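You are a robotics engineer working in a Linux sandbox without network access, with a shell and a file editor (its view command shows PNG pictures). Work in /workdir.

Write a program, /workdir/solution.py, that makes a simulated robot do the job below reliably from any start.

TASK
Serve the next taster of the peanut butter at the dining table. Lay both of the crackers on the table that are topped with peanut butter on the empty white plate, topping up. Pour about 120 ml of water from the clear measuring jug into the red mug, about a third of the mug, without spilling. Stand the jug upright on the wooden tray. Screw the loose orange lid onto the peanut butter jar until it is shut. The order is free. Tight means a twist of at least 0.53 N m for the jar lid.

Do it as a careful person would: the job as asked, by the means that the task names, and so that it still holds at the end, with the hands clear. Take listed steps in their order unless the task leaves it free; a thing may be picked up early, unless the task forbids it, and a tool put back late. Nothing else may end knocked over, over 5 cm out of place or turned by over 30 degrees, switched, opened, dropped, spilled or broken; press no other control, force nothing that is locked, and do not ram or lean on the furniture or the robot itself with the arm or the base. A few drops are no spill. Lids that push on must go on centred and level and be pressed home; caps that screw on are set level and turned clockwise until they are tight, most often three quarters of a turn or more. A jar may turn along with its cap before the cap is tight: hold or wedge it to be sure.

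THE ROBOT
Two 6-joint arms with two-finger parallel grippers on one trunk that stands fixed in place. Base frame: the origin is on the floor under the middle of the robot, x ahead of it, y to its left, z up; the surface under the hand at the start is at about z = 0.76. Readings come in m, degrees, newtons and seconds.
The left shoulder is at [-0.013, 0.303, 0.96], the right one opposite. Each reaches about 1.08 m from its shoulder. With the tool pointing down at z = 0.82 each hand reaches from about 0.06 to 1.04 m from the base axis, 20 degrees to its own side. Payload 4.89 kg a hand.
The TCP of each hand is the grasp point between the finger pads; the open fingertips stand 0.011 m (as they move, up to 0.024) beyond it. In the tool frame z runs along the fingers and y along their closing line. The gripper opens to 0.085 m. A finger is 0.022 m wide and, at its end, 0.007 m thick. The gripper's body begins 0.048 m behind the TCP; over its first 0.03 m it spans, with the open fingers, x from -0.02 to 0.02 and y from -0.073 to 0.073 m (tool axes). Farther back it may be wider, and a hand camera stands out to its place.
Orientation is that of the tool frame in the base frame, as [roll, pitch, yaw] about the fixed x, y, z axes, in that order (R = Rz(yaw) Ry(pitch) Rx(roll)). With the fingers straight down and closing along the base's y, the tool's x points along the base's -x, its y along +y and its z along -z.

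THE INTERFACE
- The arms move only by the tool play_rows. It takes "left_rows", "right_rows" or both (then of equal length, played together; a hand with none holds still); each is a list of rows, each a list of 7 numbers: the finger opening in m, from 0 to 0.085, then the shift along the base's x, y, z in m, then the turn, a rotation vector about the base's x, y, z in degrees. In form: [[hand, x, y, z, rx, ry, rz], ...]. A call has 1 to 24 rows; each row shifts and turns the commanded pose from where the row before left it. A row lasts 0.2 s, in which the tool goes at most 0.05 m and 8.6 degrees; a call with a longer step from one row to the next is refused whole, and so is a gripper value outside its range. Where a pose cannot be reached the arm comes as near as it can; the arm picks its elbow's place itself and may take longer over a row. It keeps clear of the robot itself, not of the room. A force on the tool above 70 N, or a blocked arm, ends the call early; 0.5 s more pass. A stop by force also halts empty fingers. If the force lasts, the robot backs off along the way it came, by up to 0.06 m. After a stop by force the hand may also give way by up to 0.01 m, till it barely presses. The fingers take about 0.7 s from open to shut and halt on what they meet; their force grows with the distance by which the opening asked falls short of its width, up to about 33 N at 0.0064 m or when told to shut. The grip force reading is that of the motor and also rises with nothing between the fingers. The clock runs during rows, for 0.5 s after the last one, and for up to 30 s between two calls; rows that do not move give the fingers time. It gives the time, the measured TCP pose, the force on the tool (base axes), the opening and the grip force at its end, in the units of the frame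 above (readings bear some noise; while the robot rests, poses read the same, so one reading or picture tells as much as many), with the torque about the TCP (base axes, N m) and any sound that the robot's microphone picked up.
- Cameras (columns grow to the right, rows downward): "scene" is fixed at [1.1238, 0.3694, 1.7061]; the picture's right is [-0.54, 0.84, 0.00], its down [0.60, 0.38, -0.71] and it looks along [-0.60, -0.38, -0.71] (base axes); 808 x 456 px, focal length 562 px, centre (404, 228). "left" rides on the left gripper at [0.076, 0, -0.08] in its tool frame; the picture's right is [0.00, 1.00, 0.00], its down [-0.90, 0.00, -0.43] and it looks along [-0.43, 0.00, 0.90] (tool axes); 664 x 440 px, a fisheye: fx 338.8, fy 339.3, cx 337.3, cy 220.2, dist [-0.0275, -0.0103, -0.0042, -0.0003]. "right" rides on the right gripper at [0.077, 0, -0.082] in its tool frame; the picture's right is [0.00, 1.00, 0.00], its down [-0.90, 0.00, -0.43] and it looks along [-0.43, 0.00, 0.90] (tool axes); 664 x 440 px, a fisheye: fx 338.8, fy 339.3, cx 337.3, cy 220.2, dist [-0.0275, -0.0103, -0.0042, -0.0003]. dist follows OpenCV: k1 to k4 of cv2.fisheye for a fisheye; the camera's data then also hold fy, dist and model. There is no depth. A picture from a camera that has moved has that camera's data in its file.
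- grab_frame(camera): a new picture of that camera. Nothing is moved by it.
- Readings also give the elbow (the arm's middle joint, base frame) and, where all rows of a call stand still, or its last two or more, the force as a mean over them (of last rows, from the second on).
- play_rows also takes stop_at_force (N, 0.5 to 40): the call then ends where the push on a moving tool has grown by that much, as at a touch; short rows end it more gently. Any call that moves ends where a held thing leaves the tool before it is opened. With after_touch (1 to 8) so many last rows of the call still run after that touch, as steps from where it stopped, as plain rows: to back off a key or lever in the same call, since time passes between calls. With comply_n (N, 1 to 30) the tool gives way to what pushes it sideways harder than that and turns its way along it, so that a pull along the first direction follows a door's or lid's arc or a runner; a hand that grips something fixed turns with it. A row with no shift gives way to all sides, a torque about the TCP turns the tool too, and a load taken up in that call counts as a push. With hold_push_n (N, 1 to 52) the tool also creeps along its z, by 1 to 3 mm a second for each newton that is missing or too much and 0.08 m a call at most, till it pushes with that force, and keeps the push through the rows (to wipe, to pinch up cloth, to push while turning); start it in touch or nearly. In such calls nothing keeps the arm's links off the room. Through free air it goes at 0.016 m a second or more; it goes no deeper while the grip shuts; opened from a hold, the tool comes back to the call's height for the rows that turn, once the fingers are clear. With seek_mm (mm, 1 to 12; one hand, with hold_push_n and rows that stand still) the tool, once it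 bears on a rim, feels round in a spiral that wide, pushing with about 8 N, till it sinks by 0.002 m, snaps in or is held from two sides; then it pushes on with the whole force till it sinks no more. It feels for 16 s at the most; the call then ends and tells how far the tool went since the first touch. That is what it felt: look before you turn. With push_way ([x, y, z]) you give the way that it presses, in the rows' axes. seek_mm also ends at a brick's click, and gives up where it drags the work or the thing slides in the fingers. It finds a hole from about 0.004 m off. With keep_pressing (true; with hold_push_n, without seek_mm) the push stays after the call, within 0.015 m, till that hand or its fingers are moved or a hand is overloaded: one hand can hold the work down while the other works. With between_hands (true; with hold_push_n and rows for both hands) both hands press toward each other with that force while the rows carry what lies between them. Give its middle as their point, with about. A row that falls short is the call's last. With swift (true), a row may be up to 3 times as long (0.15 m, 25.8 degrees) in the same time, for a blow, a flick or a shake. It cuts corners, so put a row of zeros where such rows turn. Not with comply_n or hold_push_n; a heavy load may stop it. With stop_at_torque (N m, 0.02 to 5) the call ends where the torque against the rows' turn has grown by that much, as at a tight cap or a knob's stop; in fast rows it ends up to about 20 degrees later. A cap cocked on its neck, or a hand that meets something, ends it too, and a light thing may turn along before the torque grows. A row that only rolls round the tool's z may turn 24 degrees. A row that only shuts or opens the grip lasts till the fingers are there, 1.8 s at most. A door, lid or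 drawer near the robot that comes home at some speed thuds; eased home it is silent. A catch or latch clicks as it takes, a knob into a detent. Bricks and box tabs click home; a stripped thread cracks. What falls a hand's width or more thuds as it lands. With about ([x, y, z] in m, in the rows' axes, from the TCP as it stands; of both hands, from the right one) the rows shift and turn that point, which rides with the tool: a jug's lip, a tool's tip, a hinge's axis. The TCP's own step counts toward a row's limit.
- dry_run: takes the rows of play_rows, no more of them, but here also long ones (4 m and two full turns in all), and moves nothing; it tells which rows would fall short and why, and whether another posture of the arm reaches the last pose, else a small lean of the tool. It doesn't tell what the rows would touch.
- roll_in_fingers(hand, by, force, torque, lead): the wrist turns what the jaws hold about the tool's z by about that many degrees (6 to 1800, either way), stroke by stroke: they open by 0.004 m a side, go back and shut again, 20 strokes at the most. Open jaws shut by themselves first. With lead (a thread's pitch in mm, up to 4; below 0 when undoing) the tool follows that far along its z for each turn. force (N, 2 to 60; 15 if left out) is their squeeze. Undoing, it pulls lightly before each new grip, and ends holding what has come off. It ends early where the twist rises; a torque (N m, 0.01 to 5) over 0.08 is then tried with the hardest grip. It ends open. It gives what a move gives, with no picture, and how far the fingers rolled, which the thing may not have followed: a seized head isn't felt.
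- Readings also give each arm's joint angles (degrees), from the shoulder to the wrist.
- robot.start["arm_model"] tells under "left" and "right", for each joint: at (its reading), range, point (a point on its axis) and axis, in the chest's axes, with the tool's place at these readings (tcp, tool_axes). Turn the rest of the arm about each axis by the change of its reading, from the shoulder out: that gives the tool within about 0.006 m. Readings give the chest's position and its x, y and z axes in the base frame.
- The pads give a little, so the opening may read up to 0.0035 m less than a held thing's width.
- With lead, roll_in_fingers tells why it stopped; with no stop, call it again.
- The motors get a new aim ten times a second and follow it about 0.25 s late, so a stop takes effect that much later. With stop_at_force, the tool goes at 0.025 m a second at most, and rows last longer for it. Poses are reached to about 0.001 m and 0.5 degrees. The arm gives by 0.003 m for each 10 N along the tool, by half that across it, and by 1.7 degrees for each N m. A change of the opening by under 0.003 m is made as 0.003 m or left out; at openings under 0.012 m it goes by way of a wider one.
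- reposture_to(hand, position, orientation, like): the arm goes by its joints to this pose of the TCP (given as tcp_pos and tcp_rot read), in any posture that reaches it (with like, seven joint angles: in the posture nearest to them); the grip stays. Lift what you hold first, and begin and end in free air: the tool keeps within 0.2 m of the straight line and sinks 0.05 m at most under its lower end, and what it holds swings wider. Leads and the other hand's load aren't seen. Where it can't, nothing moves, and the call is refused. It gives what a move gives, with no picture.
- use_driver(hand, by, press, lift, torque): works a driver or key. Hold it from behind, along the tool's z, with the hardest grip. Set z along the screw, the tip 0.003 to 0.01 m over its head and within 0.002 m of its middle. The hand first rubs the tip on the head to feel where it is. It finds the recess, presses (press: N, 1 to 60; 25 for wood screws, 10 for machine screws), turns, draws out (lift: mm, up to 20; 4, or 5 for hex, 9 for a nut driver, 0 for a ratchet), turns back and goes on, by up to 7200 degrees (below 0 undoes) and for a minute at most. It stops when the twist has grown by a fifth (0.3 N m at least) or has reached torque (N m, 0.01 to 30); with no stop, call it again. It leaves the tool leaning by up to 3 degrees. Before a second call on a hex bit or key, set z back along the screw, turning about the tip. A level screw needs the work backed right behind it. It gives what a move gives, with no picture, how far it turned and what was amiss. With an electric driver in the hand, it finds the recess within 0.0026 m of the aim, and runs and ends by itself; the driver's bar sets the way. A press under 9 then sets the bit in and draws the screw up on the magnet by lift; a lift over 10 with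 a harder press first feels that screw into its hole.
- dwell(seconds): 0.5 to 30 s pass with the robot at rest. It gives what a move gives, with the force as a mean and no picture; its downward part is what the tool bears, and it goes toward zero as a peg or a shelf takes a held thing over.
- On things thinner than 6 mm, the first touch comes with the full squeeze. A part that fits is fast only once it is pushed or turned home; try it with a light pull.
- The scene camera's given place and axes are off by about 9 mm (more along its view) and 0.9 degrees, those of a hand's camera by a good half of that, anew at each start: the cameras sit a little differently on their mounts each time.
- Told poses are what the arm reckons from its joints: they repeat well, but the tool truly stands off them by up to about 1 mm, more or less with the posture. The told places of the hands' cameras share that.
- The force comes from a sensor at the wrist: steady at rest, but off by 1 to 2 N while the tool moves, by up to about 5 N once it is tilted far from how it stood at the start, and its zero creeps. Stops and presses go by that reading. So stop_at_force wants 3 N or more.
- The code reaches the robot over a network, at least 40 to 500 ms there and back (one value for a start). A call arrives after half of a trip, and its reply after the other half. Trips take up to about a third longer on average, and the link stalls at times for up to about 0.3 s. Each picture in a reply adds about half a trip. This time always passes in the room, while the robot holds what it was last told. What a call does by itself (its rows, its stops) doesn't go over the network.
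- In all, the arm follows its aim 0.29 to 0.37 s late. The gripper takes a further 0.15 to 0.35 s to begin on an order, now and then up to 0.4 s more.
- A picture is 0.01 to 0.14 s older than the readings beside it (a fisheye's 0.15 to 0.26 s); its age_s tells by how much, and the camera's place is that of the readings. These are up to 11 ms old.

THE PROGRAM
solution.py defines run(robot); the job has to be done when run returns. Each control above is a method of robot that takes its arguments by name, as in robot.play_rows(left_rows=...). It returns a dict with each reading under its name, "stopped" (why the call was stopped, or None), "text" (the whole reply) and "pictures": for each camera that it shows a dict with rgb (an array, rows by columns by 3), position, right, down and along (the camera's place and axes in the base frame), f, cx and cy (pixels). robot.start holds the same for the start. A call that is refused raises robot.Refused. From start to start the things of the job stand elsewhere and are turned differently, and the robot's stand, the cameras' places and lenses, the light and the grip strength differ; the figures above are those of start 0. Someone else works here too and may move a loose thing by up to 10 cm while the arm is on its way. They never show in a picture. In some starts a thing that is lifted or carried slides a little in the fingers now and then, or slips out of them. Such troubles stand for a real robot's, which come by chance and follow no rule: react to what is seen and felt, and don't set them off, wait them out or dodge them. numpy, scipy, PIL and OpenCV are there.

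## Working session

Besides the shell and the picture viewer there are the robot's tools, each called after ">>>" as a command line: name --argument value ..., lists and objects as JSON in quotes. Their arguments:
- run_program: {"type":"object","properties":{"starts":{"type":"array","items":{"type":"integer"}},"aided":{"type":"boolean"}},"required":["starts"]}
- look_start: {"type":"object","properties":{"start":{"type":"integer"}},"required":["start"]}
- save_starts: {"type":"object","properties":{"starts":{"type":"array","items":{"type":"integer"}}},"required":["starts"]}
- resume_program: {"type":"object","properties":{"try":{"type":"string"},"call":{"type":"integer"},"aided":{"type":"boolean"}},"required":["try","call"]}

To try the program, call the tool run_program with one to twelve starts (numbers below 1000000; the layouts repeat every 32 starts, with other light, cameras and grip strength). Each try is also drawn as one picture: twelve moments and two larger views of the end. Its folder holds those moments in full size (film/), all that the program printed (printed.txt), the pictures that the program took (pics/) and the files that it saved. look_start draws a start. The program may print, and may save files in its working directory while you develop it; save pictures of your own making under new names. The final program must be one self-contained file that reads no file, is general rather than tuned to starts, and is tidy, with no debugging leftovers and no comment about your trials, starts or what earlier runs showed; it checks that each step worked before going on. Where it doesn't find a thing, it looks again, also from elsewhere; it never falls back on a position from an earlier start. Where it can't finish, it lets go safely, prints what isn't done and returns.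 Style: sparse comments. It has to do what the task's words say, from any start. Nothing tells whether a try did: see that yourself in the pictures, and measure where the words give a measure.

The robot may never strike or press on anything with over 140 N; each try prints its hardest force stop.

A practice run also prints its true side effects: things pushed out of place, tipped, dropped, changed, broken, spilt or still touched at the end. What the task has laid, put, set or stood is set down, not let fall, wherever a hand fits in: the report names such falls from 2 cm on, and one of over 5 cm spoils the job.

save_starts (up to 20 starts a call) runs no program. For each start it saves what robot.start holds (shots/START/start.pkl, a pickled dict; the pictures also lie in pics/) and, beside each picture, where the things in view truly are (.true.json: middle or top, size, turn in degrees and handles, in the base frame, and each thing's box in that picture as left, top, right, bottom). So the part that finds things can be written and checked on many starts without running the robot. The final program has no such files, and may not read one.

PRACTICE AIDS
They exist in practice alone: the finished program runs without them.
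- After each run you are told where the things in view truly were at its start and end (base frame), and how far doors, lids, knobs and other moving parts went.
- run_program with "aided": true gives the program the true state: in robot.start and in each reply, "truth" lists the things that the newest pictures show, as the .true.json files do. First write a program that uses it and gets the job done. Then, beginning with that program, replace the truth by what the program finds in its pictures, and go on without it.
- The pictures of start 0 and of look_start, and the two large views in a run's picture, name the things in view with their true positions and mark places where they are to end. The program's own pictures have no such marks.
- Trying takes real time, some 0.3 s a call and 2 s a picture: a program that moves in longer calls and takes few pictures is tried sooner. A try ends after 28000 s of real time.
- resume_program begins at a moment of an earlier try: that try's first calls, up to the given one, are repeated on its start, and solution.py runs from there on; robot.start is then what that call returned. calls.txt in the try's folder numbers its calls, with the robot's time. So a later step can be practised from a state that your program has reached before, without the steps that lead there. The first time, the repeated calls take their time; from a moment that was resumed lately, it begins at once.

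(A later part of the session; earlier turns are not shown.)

>>> run_program --starts '[1004,2029,3022,4015,5008,6001,7026,8019,9012,10005,11030,12024]' --aided true

```text
start 1004: the program ran to its end; ended at 745 s after 370 calls; force stops 0; side effects: none; picture: runs/035_start1004/film.png
truly, at the start (base frame, m): topped cracker middle [0.703, -0.466, 0.762], turned 95.0 degrees; snack plate middle [0.67, -0.08, 0.77], turned -180.0 degrees; topped cracker middle [0.523, -0.423, 0.762], turned 88.0 degrees; measuring jug middle [0.489, -0.12, 0.832], turned 90.0 degrees; mug middle [0.435, 0.068, 0.807], turned 116.0 degrees; wooden tray middle [0.418, 0.39, 0.791], turned 170.0 degrees; peanut butter jar middle [0.746, -0.337, 0.808], turned 68.0 degrees; pine cone middle [0.679, -0.709, 0.943], turned -160.0 degrees; mini pumpkin middle [0.44, -0.728, 0.957], turned -160.0 degrees; pepper shaker cap middle [0.653, -0.682, 0.864], turned -180.0 degrees; salt shaker cap middle [0.713, -0.682, 0.864], turned -180.0 degrees; frozen button middle [0.493, -0.674, 0.837], slid to -0.0 (shut 0.0, open 0.002); brew button middle [0.87, -0.662, 1.02], slid to -0.0 (shut 0.0, open 0.002); painted pumpkin middle [0.642, -0.818, 0.983], turned 180.0 degrees; vinegar cruet cap middle [0.655, -0.742, 0.864], turned 180.0 degrees; peanut butter dollop middle [0.523, -0.424, 0.768]
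truly, at the end (base frame, m): topped cracker middle [0.674, -0.111, 0.768], turned -171.0 degrees; snack plate middle [0.67, -0.08, 0.77], turned -180.0 degrees; topped cracker middle [0.665, -0.044, 0.768], turned -175.0 degrees; measuring jug middle [0.412, 0.387, 0.841], turned 32.0 degrees; mug middle [0.435, 0.068, 0.807], turned 116.0 degrees; wooden tray middle [0.418, 0.39, 0.791], turned 170.0 degrees; peanut butter jar middle [0.746, -0.338, 0.808], turned 67.0 degrees; jar lid middle [0.746, -0.338, 0.85], turned -146.0 degrees; pine cone middle [0.679, -0.709, 0.943], turned -160.0 degrees; pepper shaker cap middle [0.653, -0.682, 0.864], turned -180.0 degrees; salt shaker cap middle [0.713, -0.682, 0.864], turned -180.0 degrees; mini pumpkin middle [0.44, -0.728, 0.957], turned -160.0 degrees
truly, parts that move: frozen button slides from 0 (shut) to 2 (open) mm: -0 at the start, -0 to -0 on the way, -0 at the end; brew button slides from 0 (shut) to 2 (open) mm: -0 at the start, -0 to -0 on the way, -0 at the end; reheat button slides from 0 (shut) to 2 (open) mm: -0 at the start, -0 to -0 on the way, -0 at the end; cancel button slides from 0 (shut) to 2 (open) mm: -0 at the start, -0 to -0 on the way, -0 at the end; browning dial turns from 0 (shut) to 250 (open) degrees: 100 at the start, 100 to 100 on the way, 100 at the end
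156 served 117 az 165
292 served lid turned 266

start 2029: the program ran to its end; ended at 765 s after 360 calls; force stops 0; side effects: none; picture: runs/035_start2029/film.png
truly, at the start (base frame, m): topped cracker middle [0.611, -0.434, 0.762], turned 47.0 degrees; snack plate middle [0.62, -0.08, 0.77], turned 180.0 degrees; topped cracker middle [0.493, -0.27, 0.762], turned 168.0 degrees; measuring jug middle [0.387, -0.126, 0.832], turned -160.0 degrees; mug middle [0.336, 0.118, 0.807], turned 29.0 degrees; wooden tray middle [0.44, 0.43, 0.791], turned 91.0 degrees; peanut butter jar middle [0.571, -0.534, 0.808], turned 66.0 degrees; mini pumpkin middle [0.39, -0.728, 0.957], turned -160.0 degrees; pine cone middle [0.629, -0.709, 0.943], turned -160.0 degrees; silk flower bunch middle [0.374, -0.855, 1.049], turned 180.0 degrees; pepper shaker cap middle [0.603, -0.682, 0.864], turned 180.0 degrees; frozen button middle [0.443, -0.674, 0.837], slid to -0.0 (shut 0.0, open 0.002); painted pumpkin middle [0.592, -0.818, 0.983], turned 180.0 degrees; salt shaker cap middle [0.663, -0.682, 0.864], turned 180.0 degrees; vinegar cruet cap middle [0.604, -0.742, 0.864], turned 180.0 degrees; reheat button middle [0.443, -0.674, 0.813], slid to -0.0 (shut 0.0, open 0.002)
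truly, at the end (base frame, m): topped cracker middle [0.62, -0.11, 0.768], turned -1.0 degrees; snack plate middle [0.62, -0.08, 0.77], turned 180.0 degrees; topped cracker middle [0.62, -0.043, 0.768], turned -92.0 degrees; measuring jug middle [0.433, 0.426, 0.841], turned 17.0 degrees; mug middle [0.336, 0.118, 0.807], turned 29.0 degrees; wooden tray middle [0.44, 0.43, 0.791], turned 91.0 degrees; peanut butter jar middle [0.572, -0.536, 0.808], turned 63.0 degrees; brew button middle [0.82, -0.662, 1.02], slid to -0.0 (shut 0.0, open 0.002); jar lid middle [0.572, -0.536, 0.85], turned -177.0 degrees; pine cone middle [0.629, -0.709, 0.943], turned -160.0 degrees; pepper shaker cap middle [0.603, -0.682, 0.864], turned 180.0 degrees; salt shaker cap middle [0.663, -0.682, 0.864], turned 180.0 degrees; coffee maker lid middle [0.842, -0.797, 1.103], turned to -0.0 degrees (shut 0.0, open 100.0)
truly, parts that move: frozen button slides from 0 (shut) to 2 (open) mm: -0 at the start, -0 to -0 on the way, -0 at the end; reheat button slides from 0 (shut) to 2 (open) mm: -0 at the start, -0 to -0 on the way, -0 at the end; brew button slides from 0 (shut) to 2 (open) mm: -0 at the start, -0 to -0 on the way, -0 at the end; stop button slides from 0 (shut) to 2 (open) mm: -0 at the start, -0 to -0 on the way, -0 at the end; coffee maker lid turns from 0 (shut) to 100 (open) degrees: -0 at the start, -0 to -0 on the way, -0 at the end; browning dial turns from 0 (shut) to 250 (open) degrees: 100 at the start, 100 to 100 on the way, 100 at the end; cancel button slides from 0 (shut) to 2 (open) mm: -0 at the start, -0 to -0 on the way, -0 at the end
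141 served 114 az 195
283 served lid turned 268

start 3022: the program ran to its end; ended at 996 s after 515 calls; force stops 0; side effects: none; picture: runs/035_start3022/film.png
truly, at the start (base frame, m): topped cracker middle [0.648, -0.373, 0.762], turned -130.0 degrees; snack plate middle [0.77, 0.07, 0.77], turned 180.0 degrees; topped cracker middle [0.658, -0.293, 0.762], turned 1.0 degrees; measuring jug middle [0.447, -0.183, 0.832], turned -89.0 degrees; mug middle [0.405, 0.191, 0.807], turned -95.0 degrees; wooden tray middle [0.491, 0.477, 0.791], turned -112.0 degrees; peanut butter jar middle [0.823, -0.307, 0.808], turned -61.0 degrees; mini pumpkin middle [0.54, -0.578, 0.957], turned -160.0 degrees; silk flower bunch middle [0.524, -0.705, 1.049], turned 180.0 degrees; frozen button middle [0.593, -0.524, 0.837], slid to -0.0 (shut 0.0, open 0.002); browning dial middle [0.52, -0.507, 0.809], turned to 100.0 degrees (shut 0.0, open 250.0); peanut butter dollop middle [0.657, -0.293, 0.768]; pine cone middle [0.779, -0.559, 0.943], turned -160.0 degrees; peanut butter dollop middle [0.647, -0.374, 0.769]; reheat button middle [0.593, -0.524, 0.813], slid to -0.0 (shut 0.0, open 0.002)
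truly, at the end (base frame, m): topped cracker middle [0.794, 0.034, 0.774], turned 124.0 degrees; snack plate middle [0.77, 0.07, 0.77], turned 180.0 degrees; topped cracker middle [0.78, 0.084, 0.768], turned 144.0 degrees; measuring jug middle [0.501, 0.479, 0.841], turned -135.0 degrees; mug middle [0.405, 0.191, 0.807], turned -95.0 degrees; wooden tray middle [0.491, 0.477, 0.791], turned -112.0 degrees; peanut butter jar middle [0.825, -0.308, 0.808], turned -69.0 degrees; mini pumpkin middle [0.54, -0.578, 0.957], turned -160.0 degrees; silk flower bunch middle [0.524, -0.705, 1.049], turned 180.0 degrees; pine cone middle [0.779, -0.559, 0.943], turned -160.0 degrees; painted pumpkin middle [0.742, -0.668, 0.983], turned 180.0 degrees; vase middle [0.53, -0.699, 0.976], turned 180.0 degrees; pepper shaker cap middle [0.753, -0.532, 0.864], turned 180.0 degrees; grinder lid middle [0.726, -0.676, 0.91], turned 180.0 degrees; vinegar cruet cap middle [0.755, -0.593, 0.864], turned 180.0 degrees; salt shaker cap middle [0.813, -0.532, 0.864], turned 180.0 degrees
truly, parts that move: frozen button slides from 0 (shut) to 2 (open) mm: -0 at the start, -0 to -0 on the way, -0 at the end; browning dial turns from 0 (shut) to 250 (open) degrees: 100 at the start, 100 to 100 on the way, 100 at the end; reheat button slides from 0 (shut) to 2 (open) mm: -0 at the start, -0 to -0 on the way, -0 at the end; brew button slides from 0 (shut) to 2 (open) mm: -0 at the start, -0 to -0 on the way, -0 at the end; coffee maker lid turns from 0 (shut) to 100 (open) degrees: -0 at the start, -0 to -0 on the way, -0 at the end; toaster lever slides from 0 (shut) to 60 (open) mm: -0 at the start, -0 to -0 on the way, -0 at the end; cancel button slides from 0 (shut) to 2 (open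) mm: -0 at the start, -0 to -0 on the way, -0 at the end
136 served 122 az 75
168 Trouble: the jar slid down in the fingers
300 served lid turned 269
319 Trouble: the cracker slipped out of the right hand
357 Trouble: the cracker is not squarely between the fingers
388 Trouble: the cracker slipped out of the right hand
447 Trouble: the plate could not be pinned down

start 4015: the program ran to its end; ended at 725 s after 391 calls; force stops 0; side effects: none; picture: runs/035_start4015/film.png
truly, at the start (base frame, m): topped cracker middle [0.534, -0.359, 0.762], turned 90.0 degrees; snack plate middle [0.62, -0.08, 0.77], turned -180.0 degrees; topped cracker middle [0.505, -0.224, 0.762], turned 93.0 degrees; measuring jug middle [0.38, -0.211, 0.832], turned 94.0 degrees; mug middle [0.437, 0.097, 0.807], turned -121.0 degrees; wooden tray middle [0.407, 0.444, 0.791], turned -170.0 degrees; peanut butter jar middle [0.8, -0.322, 0.808], turned -38.0 degrees; peanut butter dollop middle [0.534, -0.358, 0.769]; peanut butter dollop middle [0.505, -0.225, 0.768]; mug middle [0.685, 0.255, 0.807], turned 150.0 degrees; jar lid middle [0.599, -0.256, 0.77], turned -180.0 degrees; teaspoon middle [0.705, 0.085, 0.767], turned -85.0 degrees; tasting card middle [0.67, -0.318, 0.76], its own corners [[0.766, -0.271, 0.76], [0.597, -0.24, 0.76], [0.574, -0.364, 0.76], [0.743, -0.395, 0.76]], 100% lying open; teaspoon middle [0.762, 0.09, 0.767], turned -92.0 degrees
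truly, at the end (base frame, m): topped cracker middle [0.612, -0.107, 0.768], turned 73.0 degrees; snack plate middle [0.62, -0.08, 0.77], turned -180.0 degrees; topped cracker middle [0.631, -0.044, 0.768], turned 163.0 degrees; measuring jug middle [0.357, 0.431, 0.841], turned 46.0 degrees; mug middle [0.437, 0.097, 0.807], turned -120.0 degrees; wooden tray middle [0.407, 0.444, 0.791], turned -170.0 degrees; peanut butter jar middle [0.798, -0.325, 0.808], turned -46.0 degrees; brew button middle [0.82, -0.662, 1.02], slid to -0.0 (shut 0.0, open 0.002); pine cone middle [0.629, -0.709, 0.943], turned -160.0 degrees; jar lid middle [0.798, -0.325, 0.85], turned -89.0 degrees; pepper shaker cap middle [0.603, -0.682, 0.864], turned -180.0 degrees; salt shaker cap middle [0.663, -0.682, 0.864], turned -180.0 degrees; coffee maker lid middle [0.842, -0.796, 1.103], turned to -0.0 degrees (shut 0.0, open 100.0)
truly, parts that move: brew button slides from 0 (shut) to 2 (open) mm: -0 at the start, -0 to -0 on the way, -0 at the end; strong button slides from 0 (shut) to 2 (open) mm: -0 at the start, -0 to -0 on the way, -0 at the end; coffee maker lid turns from 0 (shut) to 100 (open) degrees: -0 at the start, -0 to -0 on the way, -0 at the end; stop button slides from 0 (shut) to 2 (open) mm: -0 at the start, -0 to -0 on the way, -0 at the end; frozen button slides from 0 (shut) to 2 (open) mm: -0 at the start, -0 to -0 on the way, -0 at the end; browning dial turns from 0 (shut) to 250 (open) degrees: 100 at the start, 100 to 100 on the way, 100 at the end; cancel button slides from 0 (shut) to 2 (open) mm: -0 at the start, -0 to -0 on the way, -0 at the end
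136 served 116 az 165
282 served lid turned 271
325 Trouble: the cracker slipped out of the right hand

start 5008: the program ran to its end; ended at 636 s after 361 calls; force stops 0; side effects: none; picture: runs/035_start5008/film.png
truly, at the start (base frame, m): topped cracker middle [0.585, -0.533, 0.762], turned -57.0 degrees; snack plate middle [0.62, -0.13, 0.77], turned -180.0 degrees; topped cracker middle [0.511, -0.302, 0.762], turned -5.0 degrees; measuring jug middle [0.351, -0.31, 0.832], turned 49.0 degrees; mug middle [0.437, -0.013, 0.807], turned -6.0 degrees; wooden tray middle [0.395, 0.381, 0.791], turned 96.0 degrees; peanut butter jar middle [0.752, -0.403, 0.808], turned 99.0 degrees; mini pumpkin middle [0.39, -0.778, 0.957], turned -160.0 degrees; pine cone middle [0.629, -0.759, 0.943], turned -160.0 degrees; frozen button middle [0.443, -0.724, 0.837], slid to -0.0 (shut 0.0, open 0.002); pepper shaker cap middle [0.603, -0.732, 0.864], turned -180.0 degrees; reheat button middle [0.443, -0.724, 0.813], slid to -0.0 (shut 0.0, open 0.002); browning dial middle [0.371, -0.706, 0.809], turned to 100.0 degrees (shut 0.0, open 250.0); silk flower bunch middle [0.374, -0.905, 1.049], turned 180.0 degrees; peanut butter dollop middle [0.586, -0.534, 0.769]; salt shaker cap middle [0.663, -0.732, 0.864], turned -180.0 degrees
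truly, at the end (base frame, m): topped cracker middle [0.618, -0.164, 0.768], turned -93.0 degrees; snack plate middle [0.62, -0.13, 0.77], turned -180.0 degrees; topped cracker middle [0.621, -0.094, 0.768], turned 85.0 degrees; measuring jug middle [0.389, 0.375, 0.841], turned 30.0 degrees; mug middle [0.437, -0.013, 0.807], turned -6.0 degrees; wooden tray middle [0.395, 0.381, 0.791], turned 96.0 degrees; peanut butter jar middle [0.752, -0.405, 0.808], turned 93.0 degrees; jar lid middle [0.753, -0.405, 0.85], turned -178.0 degrees; brew button middle [0.82, -0.712, 1.02], slid to -0.0 (shut 0.0, open 0.002); pine cone middle [0.629, -0.759, 0.943], turned -160.0 degrees; tasting card middle [0.67, -0.367, 0.76], its own corners [[0.766, -0.321, 0.76], [0.597, -0.29, 0.76], [0.575, -0.414, 0.76], [0.744, -0.445, 0.76]], 100% lying open
truly, parts that move: frozen button slides from 0 (shut) to 2 (open) mm: -0 at the start, -0 to -0 on the way, -0 at the end; reheat button slides from 0 (shut) to 2 (open) mm: -0 at the start, -0 to -0 on the way, -0 at the end; browning dial turns from 0 (shut) to 250 (open) degrees: 100 at the start, 100 to 100 on the way, 100 at the end; brew button slides from 0 (shut) to 2 (open) mm: -0 at the start, -0 to -0 on the way, -0 at the end; stop button slides from 0 (shut) to 2 (open) mm: -0 at the start, -0 to -0 on the way, -0 at the end; strong button slides from 0 (shut) to 2 (open) mm: -0 at the start, -0 to -0 on the way, -0 at the end; cancel button slides from 0 (shut) to 2 (open) mm: -0 at the start, -0 to -0 on the way, -0 at the end
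141 served 116 az 180
285 served lid turned 269

start 6001: the program ran to its end; ended at 709 s after 364 calls; force stops 0; side effects: none; picture: runs/035_start6001/film.png
truly, at the start (base frame, m): topped cracker middle [0.593, -0.442, 0.762], turned -4.0 degrees; snack plate middle [0.62, -0.03, 0.77], turned -180.0 degrees; topped cracker middle [0.513, -0.339, 0.762], turned -147.0 degrees; measuring jug middle [0.274, -0.085, 0.832], turned 19.0 degrees; mug middle [0.33, 0.179, 0.807], turned 117.0 degrees; wooden tray middle [0.376, 0.484, 0.791], turned 90.0 degrees; peanut butter jar middle [0.703, -0.453, 0.808], turned -162.0 degrees; mini pumpkin middle [0.39, -0.678, 0.957], turned -160.0 degrees; pine cone middle [0.629, -0.659, 0.943], turned -160.0 degrees; pepper shaker cap middle [0.603, -0.632, 0.864], turned -180.0 degrees; frozen button middle [0.443, -0.624, 0.837], slid to -0.0 (shut 0.0, open 0.002); peanut butter dollop middle [0.514, -0.339, 0.768]; peanut butter dollop middle [0.594, -0.442, 0.769]; reheat button middle [0.443, -0.624, 0.813], slid to -0.0 (shut 0.0, open 0.002); salt shaker cap middle [0.663, -0.632, 0.864], turned -180.0 degrees; browning dial middle [0.371, -0.606, 0.809], turned to 100.0 degrees (shut 0.0, open 250.0)
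truly, at the end (base frame, m): topped cracker middle [0.618, -0.076, 0.771], turned 88.0 degrees; snack plate middle [0.62, -0.03, 0.77], turned -180.0 degrees; topped cracker middle [0.621, -0.005, 0.768], turned 177.0 degrees; measuring jug middle [0.37, 0.481, 0.841], turned 17.0 degrees; mug middle [0.33, 0.179, 0.807], turned 117.0 degrees; wooden tray middle [0.376, 0.484, 0.791], turned 90.0 degrees; peanut butter jar middle [0.704, -0.454, 0.808], turned -154.0 degrees; brew button middle [0.82, -0.612, 1.02], slid to -0.0 (shut 0.0, open 0.002); pine cone middle [0.629, -0.659, 0.943], turned -160.0 degrees; jar lid middle [0.704, -0.454, 0.85], turned -141.0 degrees; pepper shaker cap middle [0.603, -0.632, 0.864], turned -180.0 degrees; salt shaker cap middle [0.663, -0.632, 0.864], turned -180.0 degrees; coffee maker lid middle [0.842, -0.746, 1.103], turned to -0.0 degrees (shut 0.0, open 100.0); painted pumpkin middle [0.592, -0.768, 0.983], turned 180.0 degrees; mini pumpkin middle [0.39, -0.678, 0.957], turned -160.0 degrees; vinegar cruet cap middle [0.605, -0.692, 0.864], turned 180.0 degrees
truly, parts that move: frozen button slides from 0 (shut) to 2 (open) mm: -0 at the start, -0 to -0 on the way, -0 at the end; reheat button slides from 0 (shut) to 2 (open) mm: -0 at the start, -0 to -0 on the way, -0 at the end; browning dial turns from 0 (shut) to 250 (open) degrees: 100 at the start, 100 to 100 on the way, 100 at the end; brew button slides from 0 (shut) to 2 (open) mm: -0 at the start, -0 to -0 on the way, -0 at the end; coffee maker lid turns from 0 (shut) to 100 (open) degrees: -0 at the start, -0 to -0 on the way, -0 at the end; stop button slides from 0 (shut) to 2 (open) mm: -0 at the start, -0 to -0 on the way, -0 at the end; strong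 button slides from 0 (shut) to 2 (open) mm: -0 at the start, -0 to -0 on the way, -0 at the end; cancel button slides from 0 (shut) to 2 (open) mm: -0 at the start, -0 to -0 on the way, -0 at the end
137 served 120 az 180
275 served lid turned 266
296 Trouble: the cracker slipped out of the right hand

start 7026: the program ran to its end; ended at 648 s after 344 calls; force stops 0; side effects: none; picture: runs/035_start7026/film.png
truly, at the start (base frame, m): topped cracker middle [0.521, -0.488, 0.762], turned 165.0 degrees; snack plate middle [0.67, -0.08, 0.77], turned -180.0 degrees; topped cracker middle [0.524, -0.175, 0.762], turned -82.0 degrees; measuring jug middle [0.377, -0.162, 0.832], turned 104.0 degrees; mug middle [0.311, 0.069, 0.807], turned 98.0 degrees; wooden tray middle [0.412, 0.356, 0.791], turned -15.0 degrees; peanut butter jar middle [0.719, -0.436, 0.808], turned 48.0 degrees; pine cone middle [0.679, -0.709, 0.943], turned -160.0 degrees; pepper shaker cap middle [0.653, -0.682, 0.864], turned -180.0 degrees; brew button middle [0.87, -0.662, 1.02], slid to -0.0 (shut 0.0, open 0.002); mini pumpkin middle [0.44, -0.728, 0.957], turned -160.0 degrees; salt shaker cap middle [0.713, -0.682, 0.864], turned -180.0 degrees; peanut butter dollop middle [0.52, -0.488, 0.769]; frozen button middle [0.493, -0.674, 0.837], slid to -0.0 (shut 0.0, open 0.002); vinegar cruet cap middle [0.655, -0.742, 0.864], turned 180.0 degrees; painted pumpkin middle [0.642, -0.818, 0.983], turned 180.0 degrees
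truly, at the end (base frame, m): topped cracker middle [0.657, -0.117, 0.768], turned -111.0 degrees; snack plate middle [0.67, -0.08, 0.77], turned -180.0 degrees; topped cracker middle [0.682, -0.048, 0.768], turned -110.0 degrees; measuring jug middle [0.406, 0.354, 0.841], turned 15.0 degrees; mug middle [0.311, 0.069, 0.807], turned 98.0 degrees; wooden tray middle [0.412, 0.356, 0.791], turned -15.0 degrees; peanut butter jar middle [0.719, -0.435, 0.808], turned 46.0 degrees; jar lid middle [0.719, -0.435, 0.85], turned -143.0 degrees; pine cone middle [0.679, -0.709, 0.943], turned -160.0 degrees; pepper shaker cap middle [0.653, -0.682, 0.864], turned -180.0 degrees; salt shaker cap middle [0.713, -0.682, 0.864], turned -180.0 degrees; mini pumpkin middle [0.44, -0.728, 0.957], turned -160.0 degrees
truly, parts that move: brew button slides from 0 (shut) to 2 (open) mm: -0 at the start, -0 to -0 on the way, -0 at the end; frozen button slides from 0 (shut) to 2 (open) mm: -0 at the start, -0 to -0 on the way, -0 at the end; reheat button slides from 0 (shut) to 2 (open) mm: -0 at the start, -0 to -0 on the way, -0 at the end; stop button slides from 0 (shut) to 2 (open) mm: -0 at the start, -0 to -0 on the way, -0 at the end; browning dial turns from 0 (shut) to 250 (open) degrees: 100 at the start, 100 to 100 on the way, 100 at the end; cancel button slides from 0 (shut) to 2 (open) mm: -0 at the start, -0 to -0 on the way, -0 at the end
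141 served 120 az 195
268 served lid turned 264

start 8019: the program ran to its end; ended at 1037 s after 479 calls; force stops 0; side effects: none; picture: runs/035_start8019/film.png
truly, at the start (base frame, m): topped cracker middle [0.499, -0.366, 0.762], turned -85.0 degrees; snack plate middle [0.62, -0.08, 0.77], turned -180.0 degrees; topped cracker middle [0.55, -0.447, 0.762], turned 106.0 degrees; measuring jug middle [0.272, -0.19, 0.832], turned 2.0 degrees; mug middle [0.313, 0.018, 0.807], turned 168.0 degrees; wooden tray middle [0.411, 0.424, 0.791], turned 110.0 degrees; peanut butter jar middle [0.782, -0.312, 0.808], turned 10.0 degrees; pine cone middle [0.629, -0.709, 0.943], turned -160.0 degrees; pepper shaker cap middle [0.603, -0.682, 0.864], turned -180.0 degrees; mini pumpkin middle [0.39, -0.728, 0.957], turned -160.0 degrees; peanut butter dollop middle [0.55, -0.448, 0.768]; peanut butter dollop middle [0.499, -0.367, 0.769]; frozen button middle [0.443, -0.674, 0.837], slid to -0.0 (shut 0.0, open 0.002); salt shaker cap middle [0.663, -0.682, 0.864], turned -180.0 degrees; reheat button middle [0.443, -0.674, 0.813], slid to -0.0 (shut 0.0, open 0.002); pepper shaker middle [0.603, -0.682, 0.826], turned 180.0 degrees
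truly, at the end (base frame, m): topped cracker middle [0.624, -0.046, 0.768], turned -100.0 degrees; snack plate middle [0.62, -0.08, 0.77], turned -180.0 degrees; topped cracker middle [0.614, -0.118, 0.768], turned 81.0 degrees; measuring jug middle [0.412, 0.432, 0.841], turned -120.0 degrees; mug middle [0.313, 0.018, 0.807], turned 168.0 degrees; wooden tray middle [0.411, 0.424, 0.791], turned 110.0 degrees; peanut butter jar middle [0.784, -0.313, 0.808], turned 6.0 degrees; brew button middle [0.82, -0.662, 1.02], slid to -0.0 (shut 0.0, open 0.002); pine cone middle [0.629, -0.709, 0.943], turned -160.0 degrees; jar lid middle [0.784, -0.313, 0.85], turned -63.0 degrees; pepper shaker cap middle [0.603, -0.682, 0.864], turned -180.0 degrees; salt shaker cap middle [0.663, -0.682, 0.864], turned -180.0 degrees; coffee maker lid middle [0.842, -0.796, 1.103], turned to -0.0 degrees (shut 0.0, open 100.0)
truly, parts that move: frozen button slides from 0 (shut) to 2 (open) mm: -0 at the start, -0 to -0 on the way, -0 at the end; reheat button slides from 0 (shut) to 2 (open) mm: -0 at the start, -0 to -0 on the way, -0 at the end; brew button slides from 0 (shut) to 2 (open) mm: -0 at the start, -0 to -0 on the way, -0 at the end; stop button slides from 0 (shut) to 2 (open) mm: -0 at the start, -0 to -0 on the way, -0 at the end; strong button slides from 0 (shut) to 2 (open) mm: -0 at the start, -0 to -0 on the way, -0 at the end; coffee maker lid turns from 0 (shut) to 100 (open) degrees: -0 at the start, -0 to -0 on the way, -0 at the end; browning dial turns from 0 (shut) to 250 (open) degrees: 100 at the start, 100 to 100 on the way, 100 at the end; cancel button slides from 0 (shut) to 2 (open) mm: -0 at the start, -0 to -0 on the way, -0 at the end
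95 Trouble: the red mug could not be pinned down
187 served 113 az 105
219 Trouble: the jar slid down in the fingers
280 Trouble: the lid does not sit on the neck
402 served lid turned 274

start 9012: the program ran to its end; ended at 773 s after 383 calls; force stops 0; side effects: none; picture: runs/035_start9012/film.png
truly, at the start (base frame, m): topped cracker middle [0.621, -0.497, 0.762], turned 18.0 degrees; snack plate middle [0.67, -0.08, 0.77], turned 180.0 degrees; topped cracker middle [0.538, -0.43, 0.762], turned 63.0 degrees; measuring jug middle [0.389, -0.291, 0.832], turned 84.0 degrees; mug middle [0.311, -0.008, 0.807], turned 143.0 degrees; wooden tray middle [0.41, 0.339, 0.791], turned 127.0 degrees; peanut butter jar middle [0.751, -0.46, 0.808], turned 32.0 degrees; mini pumpkin middle [0.44, -0.728, 0.957], turned -160.0 degrees; frozen button middle [0.493, -0.674, 0.837], slid to -0.0 (shut 0.0, open 0.002); browning dial middle [0.42, -0.657, 0.809], turned to 100.0 degrees (shut 0.0, open 250.0); reheat button middle [0.493, -0.674, 0.813], slid to -0.0 (shut 0.0, open 0.002); silk flower bunch middle [0.424, -0.855, 1.049], turned 180.0 degrees; peanut butter dollop middle [0.537, -0.431, 0.768]; cancel button middle [0.493, -0.674, 0.789], slid to -0.0 (shut 0.0, open 0.002); toaster lever middle [0.442, -0.778, 0.865], slid to -0.0 (shut 0.0, open 0.06); pine cone middle [0.679, -0.709, 0.943], turned -160.0 degrees
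truly, at the end (base frame, m): topped cracker middle [0.669, -0.111, 0.768], turned -3.0 degrees; snack plate middle [0.67, -0.08, 0.77], turned 180.0 degrees; topped cracker middle [0.672, -0.044, 0.768], turned 173.0 degrees; measuring jug middle [0.403, 0.34, 0.841], turned 31.0 degrees; mug middle [0.311, -0.008, 0.807], turned 143.0 degrees; wooden tray middle [0.41, 0.339, 0.791], turned 127.0 degrees; peanut butter jar middle [0.752, -0.462, 0.808], turned 31.0 degrees; jar lid middle [0.752, -0.462, 0.85], turned -153.0 degrees; brew button middle [0.87, -0.662, 1.02], slid to -0.0 (shut 0.0, open 0.002); pine cone middle [0.679, -0.709, 0.943], turned -160.0 degrees; pepper shaker cap middle [0.653, -0.682, 0.864], turned 180.0 degrees; salt shaker cap middle [0.713, -0.682, 0.864], turned 180.0 degrees; mini pumpkin middle [0.44, -0.728, 0.957], turned -160.0 degrees
truly, parts that move: frozen button slides from 0 (shut) to 2 (open) mm: -0 at the start, -0 to -0 on the way, -0 at the end; browning dial turns from 0 (shut) to 250 (open) degrees: 100 at the start, 100 to 100 on the way, 100 at the end; reheat button slides from 0 (shut) to 2 (open) mm: -0 at the start, -0 to -0 on the way, -0 at the end; cancel button slides from 0 (shut) to 2 (open) mm: -0 at the start, -0 to -0 on the way, -0 at the end; toaster lever slides from 0 (shut) to 60 (open) mm: -0 at the start, -0 to -0 on the way, -0 at the end; brew button slides from 0 (shut) to 2 (open) mm: -0 at the start, -0 to -0 on the way, -0 at the end; stop button slides from 0 (shut) to 2 (open) mm: -0 at the start, -0 to -0 on the way, -0 at the end; strong button slides from 0 (shut) to 2 (open) mm: -0 at the start, -0 to -0 on the way, -0 at the end
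133 served 119 az 195
273 served lid turned 269
317 Trouble: the cracker slipped out of the right hand

start 10005: the program ran to its end; ended at 637 s after 353 calls; force stops 0; side effects: none; picture: runs/035_start10005/film.png
truly, at the start (base frame, m): topped cracker middle [0.602, -0.422, 0.762], turned -123.0 degrees; snack plate middle [0.62, -0.03, 0.77], turned -180.0 degrees; topped cracker middle [0.485, -0.367, 0.762], turned 7.0 degrees; measuring jug middle [0.312, -0.063, 0.832], turned 89.0 degrees; mug middle [0.299, 0.155, 0.807], turned -65.0 degrees; wooden tray middle [0.361, 0.476, 0.791], turned -104.0 degrees; peanut butter jar middle [0.817, -0.366, 0.808], turned 49.0 degrees; peanut butter dollop middle [0.484, -0.367, 0.768]; peanut butter dollop middle [0.601, -0.423, 0.769]; jar lid middle [0.599, -0.206, 0.77], turned -180.0 degrees; tasting card middle [0.67, -0.268, 0.76], its own corners [[0.766, -0.221, 0.76], [0.597, -0.19, 0.76], [0.574, -0.314, 0.76], [0.743, -0.345, 0.76]], 100% lying open; pine cone middle [0.629, -0.659, 0.943], turned -160.0 degrees; teaspoon middle [0.705, 0.135, 0.767], turned -85.0 degrees; pepper shaker cap middle [0.603, -0.632, 0.864], turned -180.0 degrees; mug middle [0.685, 0.305, 0.807], turned 150.0 degrees; salt shaker cap middle [0.663, -0.632, 0.864], turned -180.0 degrees
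truly, at the end (base frame, m): topped cracker middle [0.62, -0.061, 0.768], turned -1.0 degrees; snack plate middle [0.62, -0.03, 0.77], turned 180.0 degrees; topped cracker middle [0.621, 0.007, 0.768], turned 88.0 degrees; measuring jug middle [0.354, 0.474, 0.841], turned 16.0 degrees; mug middle [0.299, 0.155, 0.807], turned -65.0 degrees; wooden tray middle [0.361, 0.476, 0.791], turned -104.0 degrees; peanut butter jar middle [0.817, -0.367, 0.808], turned 47.0 degrees; brew button middle [0.82, -0.612, 1.02], slid to -0.0 (shut 0.0, open 0.002); pine cone middle [0.629, -0.659, 0.943], turned -160.0 degrees; pepper shaker cap middle [0.603, -0.632, 0.864], turned -180.0 degrees; salt shaker cap middle [0.663, -0.632, 0.864], turned -180.0 degrees; jar lid middle [0.817, -0.367, 0.85], turned -144.0 degrees; coffee maker lid middle [0.842, -0.746, 1.103], turned to -0.0 degrees (shut 0.0, open 100.0); painted pumpkin middle [0.592, -0.768, 0.983], turned 180.0 degrees; carafe lid middle [0.842, -0.701, 0.972], turned -180.0 degrees; mini pumpkin middle [0.39, -0.678, 0.957], turned -160.0 degrees
truly, parts that move: frozen button slides from 0 (shut) to 2 (open) mm: -0 at the start, -0 to -0 on the way, -0 at the end; brew button slides from 0 (shut) to 2 (open) mm: -0 at the start, -0 to -0 on the way, -0 at the end; strong button slides from 0 (shut) to 2 (open) mm: -0 at the start, -0 to -0 on the way, -0 at the end; coffee maker lid turns from 0 (shut) to 100 (open) degrees: -0 at the start, -0 to -0 on the way, -0 at the end; browning dial turns from 0 (shut) to 250 (open) degrees: 100 at the start, 100 to 100 on the way, 100 at the end; cancel button slides from 0 (shut) to 2 (open) mm: -0 at the start, -0 to -0 on the way, -0 at the end; reheat button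 slides from 0 (shut) to 2 (open) mm: -0 at the start, -0 to -0 on the way, -0 at the end
144 served 119 az 180
276 served lid turned 265

start 11030: the program ran to its end; ended at 706 s after 366 calls; force stops 0; side effects: none; picture: runs/035_start11030/film.png
truly, at the start (base frame, m): topped cracker middle [0.603, -0.487, 0.762], turned -73.0 degrees; snack plate middle [0.62, -0.03, 0.77], turned -180.0 degrees; topped cracker middle [0.494, -0.411, 0.762], turned 169.0 degrees; measuring jug middle [0.357, -0.119, 0.832], turned 56.0 degrees; mug middle [0.312, 0.055, 0.807], turned 179.0 degrees; wooden tray middle [0.385, 0.437, 0.791], turned -177.0 degrees; peanut butter jar middle [0.786, -0.335, 0.808], turned 37.0 degrees; pine cone middle [0.629, -0.659, 0.943], turned -160.0 degrees; brew button middle [0.82, -0.612, 1.02], slid to -0.0 (shut 0.0, open 0.002); pepper shaker cap middle [0.603, -0.632, 0.864], turned -180.0 degrees; mini pumpkin middle [0.39, -0.678, 0.957], turned -160.0 degrees; painted pumpkin middle [0.592, -0.768, 0.983], turned 180.0 degrees; salt shaker cap middle [0.663, -0.632, 0.864], turned -180.0 degrees; vinegar cruet cap middle [0.605, -0.692, 0.864], turned 180.0 degrees; silk flower bunch middle [0.374, -0.805, 1.049], turned 180.0 degrees; oil cruet cap middle [0.665, -0.692, 0.864], turned 180.0 degrees
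truly, at the end (base frame, m): topped cracker middle [0.618, -0.062, 0.768], turned -91.0 degrees; snack plate middle [0.62, -0.03, 0.77], turned 180.0 degrees; topped cracker middle [0.62, 0.009, 0.768], turned -92.0 degrees; measuring jug middle [0.38, 0.428, 0.841], turned 30.0 degrees; mug middle [0.312, 0.055, 0.807], turned 179.0 degrees; wooden tray middle [0.385, 0.437, 0.791], turned -177.0 degrees; peanut butter jar middle [0.789, -0.334, 0.808], turned 34.0 degrees; pine cone middle [0.629, -0.659, 0.943], turned -160.0 degrees; pepper shaker cap middle [0.603, -0.632, 0.864], turned -180.0 degrees; jar lid middle [0.789, -0.334, 0.85], turned -149.0 degrees; salt shaker cap middle [0.663, -0.632, 0.864], turned -180.0 degrees; coffee maker lid middle [0.842, -0.746, 1.103], turned to -0.0 degrees (shut 0.0, open 100.0); painted pumpkin middle [0.592, -0.768, 0.983], turned 180.0 degrees; mini pumpkin middle [0.39, -0.678, 0.957], turned -160.0 degrees; carafe lid middle [0.842, -0.701, 0.972], turned -180.0 degrees; vinegar cruet cap middle [0.605, -0.692, 0.864], turned 180.0 degrees
truly, parts that move: brew button slides from 0 (shut) to 2 (open) mm: -0 at the start, -0 to -0 on the way, -0 at the end; coffee maker lid turns from 0 (shut) to 100 (open) degrees: -0 at the start, -0 to -0 on the way, -0 at the end; frozen button slides from 0 (shut) to 2 (open) mm: -0 at the start, -0 to -0 on the way, -0 at the end; reheat button slides from 0 (shut) to 2 (open) mm: -0 at the start, -0 to -0 on the way, -0 at the end; browning dial turns from 0 (shut) to 250 (open) degrees: 100 at the start, 100 to 100 on the way, 100 at the end; cancel button slides from 0 (shut) to 2 (open) mm: -0 at the start, -0 to -0 on the way, -0 at the end
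134 served 120 az 195
267 served lid turned 268
293 Trouble: the cracker slipped out of the right hand

start 12024: the program ran to its end; ended at 938 s after 432 calls; force stops 0; side effects: none; picture: runs/035_start12024/film.png
truly, at the start (base frame, m): topped cracker middle [0.606, -0.484, 0.762], turned 90.0 degrees; snack plate middle [0.62, -0.13, 0.77], turned 180.0 degrees; topped cracker middle [0.495, -0.527, 0.762], turned 127.0 degrees; measuring jug middle [0.299, -0.372, 0.832], turned -43.0 degrees; mug middle [0.367, 0.053, 0.807], turned -177.0 degrees; wooden tray middle [0.304, 0.34, 0.791], turned -93.0 degrees; peanut butter jar middle [0.801, -0.183, 0.808], turned 21.0 degrees; peanut butter dollop middle [0.495, -0.528, 0.768]; jar lid middle [0.598, -0.306, 0.77], turned 180.0 degrees; peanut butter dollop middle [0.606, -0.483, 0.769]; tasting card middle [0.67, -0.368, 0.76], its own corners [[0.766, -0.322, 0.76], [0.597, -0.29, 0.76], [0.574, -0.414, 0.76], [0.743, -0.446, 0.76]], 100% lying open; mini pumpkin middle [0.39, -0.778, 0.957], turned -160.0 degrees; frozen button middle [0.442, -0.724, 0.837], slid to -0.0 (shut 0.0, open 0.002); pine cone middle [0.629, -0.759, 0.943], turned -160.0 degrees; pepper shaker cap middle [0.603, -0.732, 0.864], turned 180.0 degrees
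truly, at the end (base frame, m): topped cracker middle [0.622, -0.175, 0.771], turned 165.0 degrees; snack plate middle [0.62, -0.13, 0.77], turned -180.0 degrees; topped cracker middle [0.618, -0.107, 0.768], turned 93.0 degrees; measuring jug middle [0.302, 0.343, 0.841], turned -106.0 degrees; mug middle [0.367, 0.053, 0.807], turned -177.0 degrees; wooden tray middle [0.304, 0.34, 0.791], turned -93.0 degrees; peanut butter jar middle [0.802, -0.182, 0.808], turned 19.0 degrees; brew button middle [0.82, -0.712, 1.02], slid to -0.0 (shut 0.0, open 0.002); pine cone middle [0.629, -0.759, 0.943], turned -160.0 degrees; tasting card middle [0.67, -0.368, 0.76], its own corners [[0.766, -0.322, 0.76], [0.597, -0.29, 0.76], [0.574, -0.414, 0.76], [0.743, -0.446, 0.76]], 100% lying open
truly, parts that move: frozen button slides from 0 (shut) to 2 (open) mm: -0 at the start, -0 to -0 on the way, -0 at the end; brew button slides from 0 (shut) to 2 (open) mm: -0 at the start, -0 to -0 on the way, -0 at the end; stop button slides from 0 (shut) to 2 (open) mm: -0 at the start, -0 to -0 on the way, -0 at the end; strong button slides from 0 (shut) to 2 (open) mm: -0 at the start, -0 to -0 on the way, -0 at the end; browning dial turns from 0 (shut) to 250 (open) degrees: 100 at the start, 100 to 100 on the way, 100 at the end; reheat button slides from 0 (shut) to 2 (open) mm: -0 at the start, -0 to -0 on the way, -0 at the end; cancel button slides from 0 (shut) to 2 (open) mm: -0 at the start, -0 to -0 on the way, -0 at the end
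67 Trouble: the right fingers met something
149 served 120 az 105
280 served lid turned 266
299 Trouble: the cracker slipped out of the right hand
333 Trouble: the cracker slipped out of the right hand
367 Trouble: the cracker slipped out of the right hand
```

```bash
cd /workdir; sed -n '/served lid/,$p' runs/035_start3022/log.txt | cut -c1-210
```

```text
 300  541.1 served lid turned 269
 308  559.7 update plate [0.771  0.0681] off 0.0016 rating 0.61 err [ 1.  -1.9] 
 311  565.1 update cracker [ 0.6586 -0.2925] off 0.0025 rating 0.49 err [0.6 0.5] -0.1
 315  576.5 feel None True h 0.0153 foot None
 318  581.7 took cracker right yaw 91 lean 0 w 0.053 h 0.0286
 319  583.8 Trouble: the cracker slipped out of the right hand
 334  610.3 study False [ 0.6225 -0.2239  0.7603] tilt 20 yaw 27 rating 0.22 []
 347  636.7 study True [ 0.7855 -0.252   0.7719] tilt 29 yaw 81 rating 0.31 []
 351  646.5 update plate [0.7707 0.068 ] off 0.0004 rating 0.61 err [ 0.7 -2. ] 
 355  659.7 feel None False h 0.0247 foot None
 357  663.3 Trouble: the cracker is not squarely between the fingers
 372  690.5 study True [ 0.6775 -0.2187  0.7587] tilt 1 yaw 25 rating 0.6 [([0.677, -0.218, 0.762], 25.0, 0)]
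 375  697.4 update plate [0.7708 0.0684] off 0.0005 rating 0.6 err [ 0.8 -1.6] 
 378  701.7 update cracker [ 0.6771 -0.2189] off 0.0005 rating 0.53 err [ 0.1 -0.9] 0.9
 382  712.8 feel None True h 0.0152 foot None
 385  718.0 took cracker right yaw -154 lean 0 w 0.0526 h 0.0286
 388  726.6 Trouble: the cracker slipped out of the right hand
 407  765.1 study True [0.7552 0.0903 0.7648] tilt 2 yaw 23 rating 0.45 [([0.754, 0.092, 0.768], 23.0, 0)]
 411  775.6 update plate [0.7717 0.0682] off 0.0009 rating 0.59 err [ 1.7 -1.8] 
 414  780.4 update cracker [ 0.648  -0.3733] off 0.0006 rating 0.53 err [ 0.  -0.3] -0.1
 418  791.6 feel None True h 0.0183 foot None
 421  796.8 took cracker right yaw 140 lean 20 w 0.0526 h 0.0308
 426  805.4 update plate [0.7717 0.0682] off None rating 0.59 err [ 1.7 -1.8] 
 429  810.2 update plate [0.7708 0.0689] off 0.0012 rating 0.48 err [ 0.8 -1.1] 
 432  815.2 update plate [0.7708 0.0689] off None rating 0.48 err [ 0.8 -1.1] 
 435  820.0 update plate [0.771  0.0682] off 0.0007 rating 0.49 err [ 1.  -1.8] 
 438  825.0 update plate [0.771  0.0682] off None rating 0.49 err [ 1.  -1.8] 
 441  829.8 update plate [0.7714 0.0686] off 0.0005 rating 0.47 err [ 1.4 -1.4] 
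 444  834.7 update plate [0.7714 0.0686] off None rating 0.47 err [ 1.4 -1.4] 
 447  839.5 update plate [0.7716 0.0679] off 0.0007 rating 0.47 err [ 1.6 -2.1] 
 447  839.5 Trouble: the plate could not be pinned down
 449  846.5 feel cracker True h 0.0239 foot 0.0008
 467  882.8 study True [0.5413 0.0497 0.7582] tilt 1 yaw 6 rating 0.69 [([0.54, 0.05, 0.762], 7.0, 0)]
 471  892.9 update plate [0.7707 0.0683] off 0.001 rating 0.61 err [ 0.7 -1.7] 
 474  897.0 update cracker [0.5403 0.0497] off 0.001 rating 0.56 err [ 0.3 -0.3] -0.7
 478  908.1 feel None True h 0.0153 foot None
 481  913.5 took cracker right yaw -174 lean 0 w 0.053 h 0.028
 486  922.8 update plate [0.7706 0.068 ] off 0.0003 rating 0.32 err [ 0.6 -2. ] 
 488  926.8 feel cracker True h 0.0313 foot 0.0107
 492  932.3 update cracker [0.7974 0.0319] off 0.0024 rating 0.48 err [ 3.4 -2.1] 1.0
 495  936.6 update plate [0.7711 0.0679] off 0.0005 rating 0.59 err [ 1.1 -2.1] 
 498  941.5 update jar [ 0.4222 -0.0691] off 0.0025 rating 0.59 err [ 1.2 -2.1] 
 501  946.0 update jar [ 0.4216 -0.068 ] off 0.0013 rating 0.75 err [ 0.6 -1. ] 
 507  961.7 took jar right yaw 180 lean 0 w 0.0722 h 0.1071
 510  986.9 feel jar True h 0.0772 foot -0.0008
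 514  992.5 update jar [ 0.8249 -0.3085] off 0.0004 rating 0.76 err [-0.1 -0.5] 
 515  995.7 end
```

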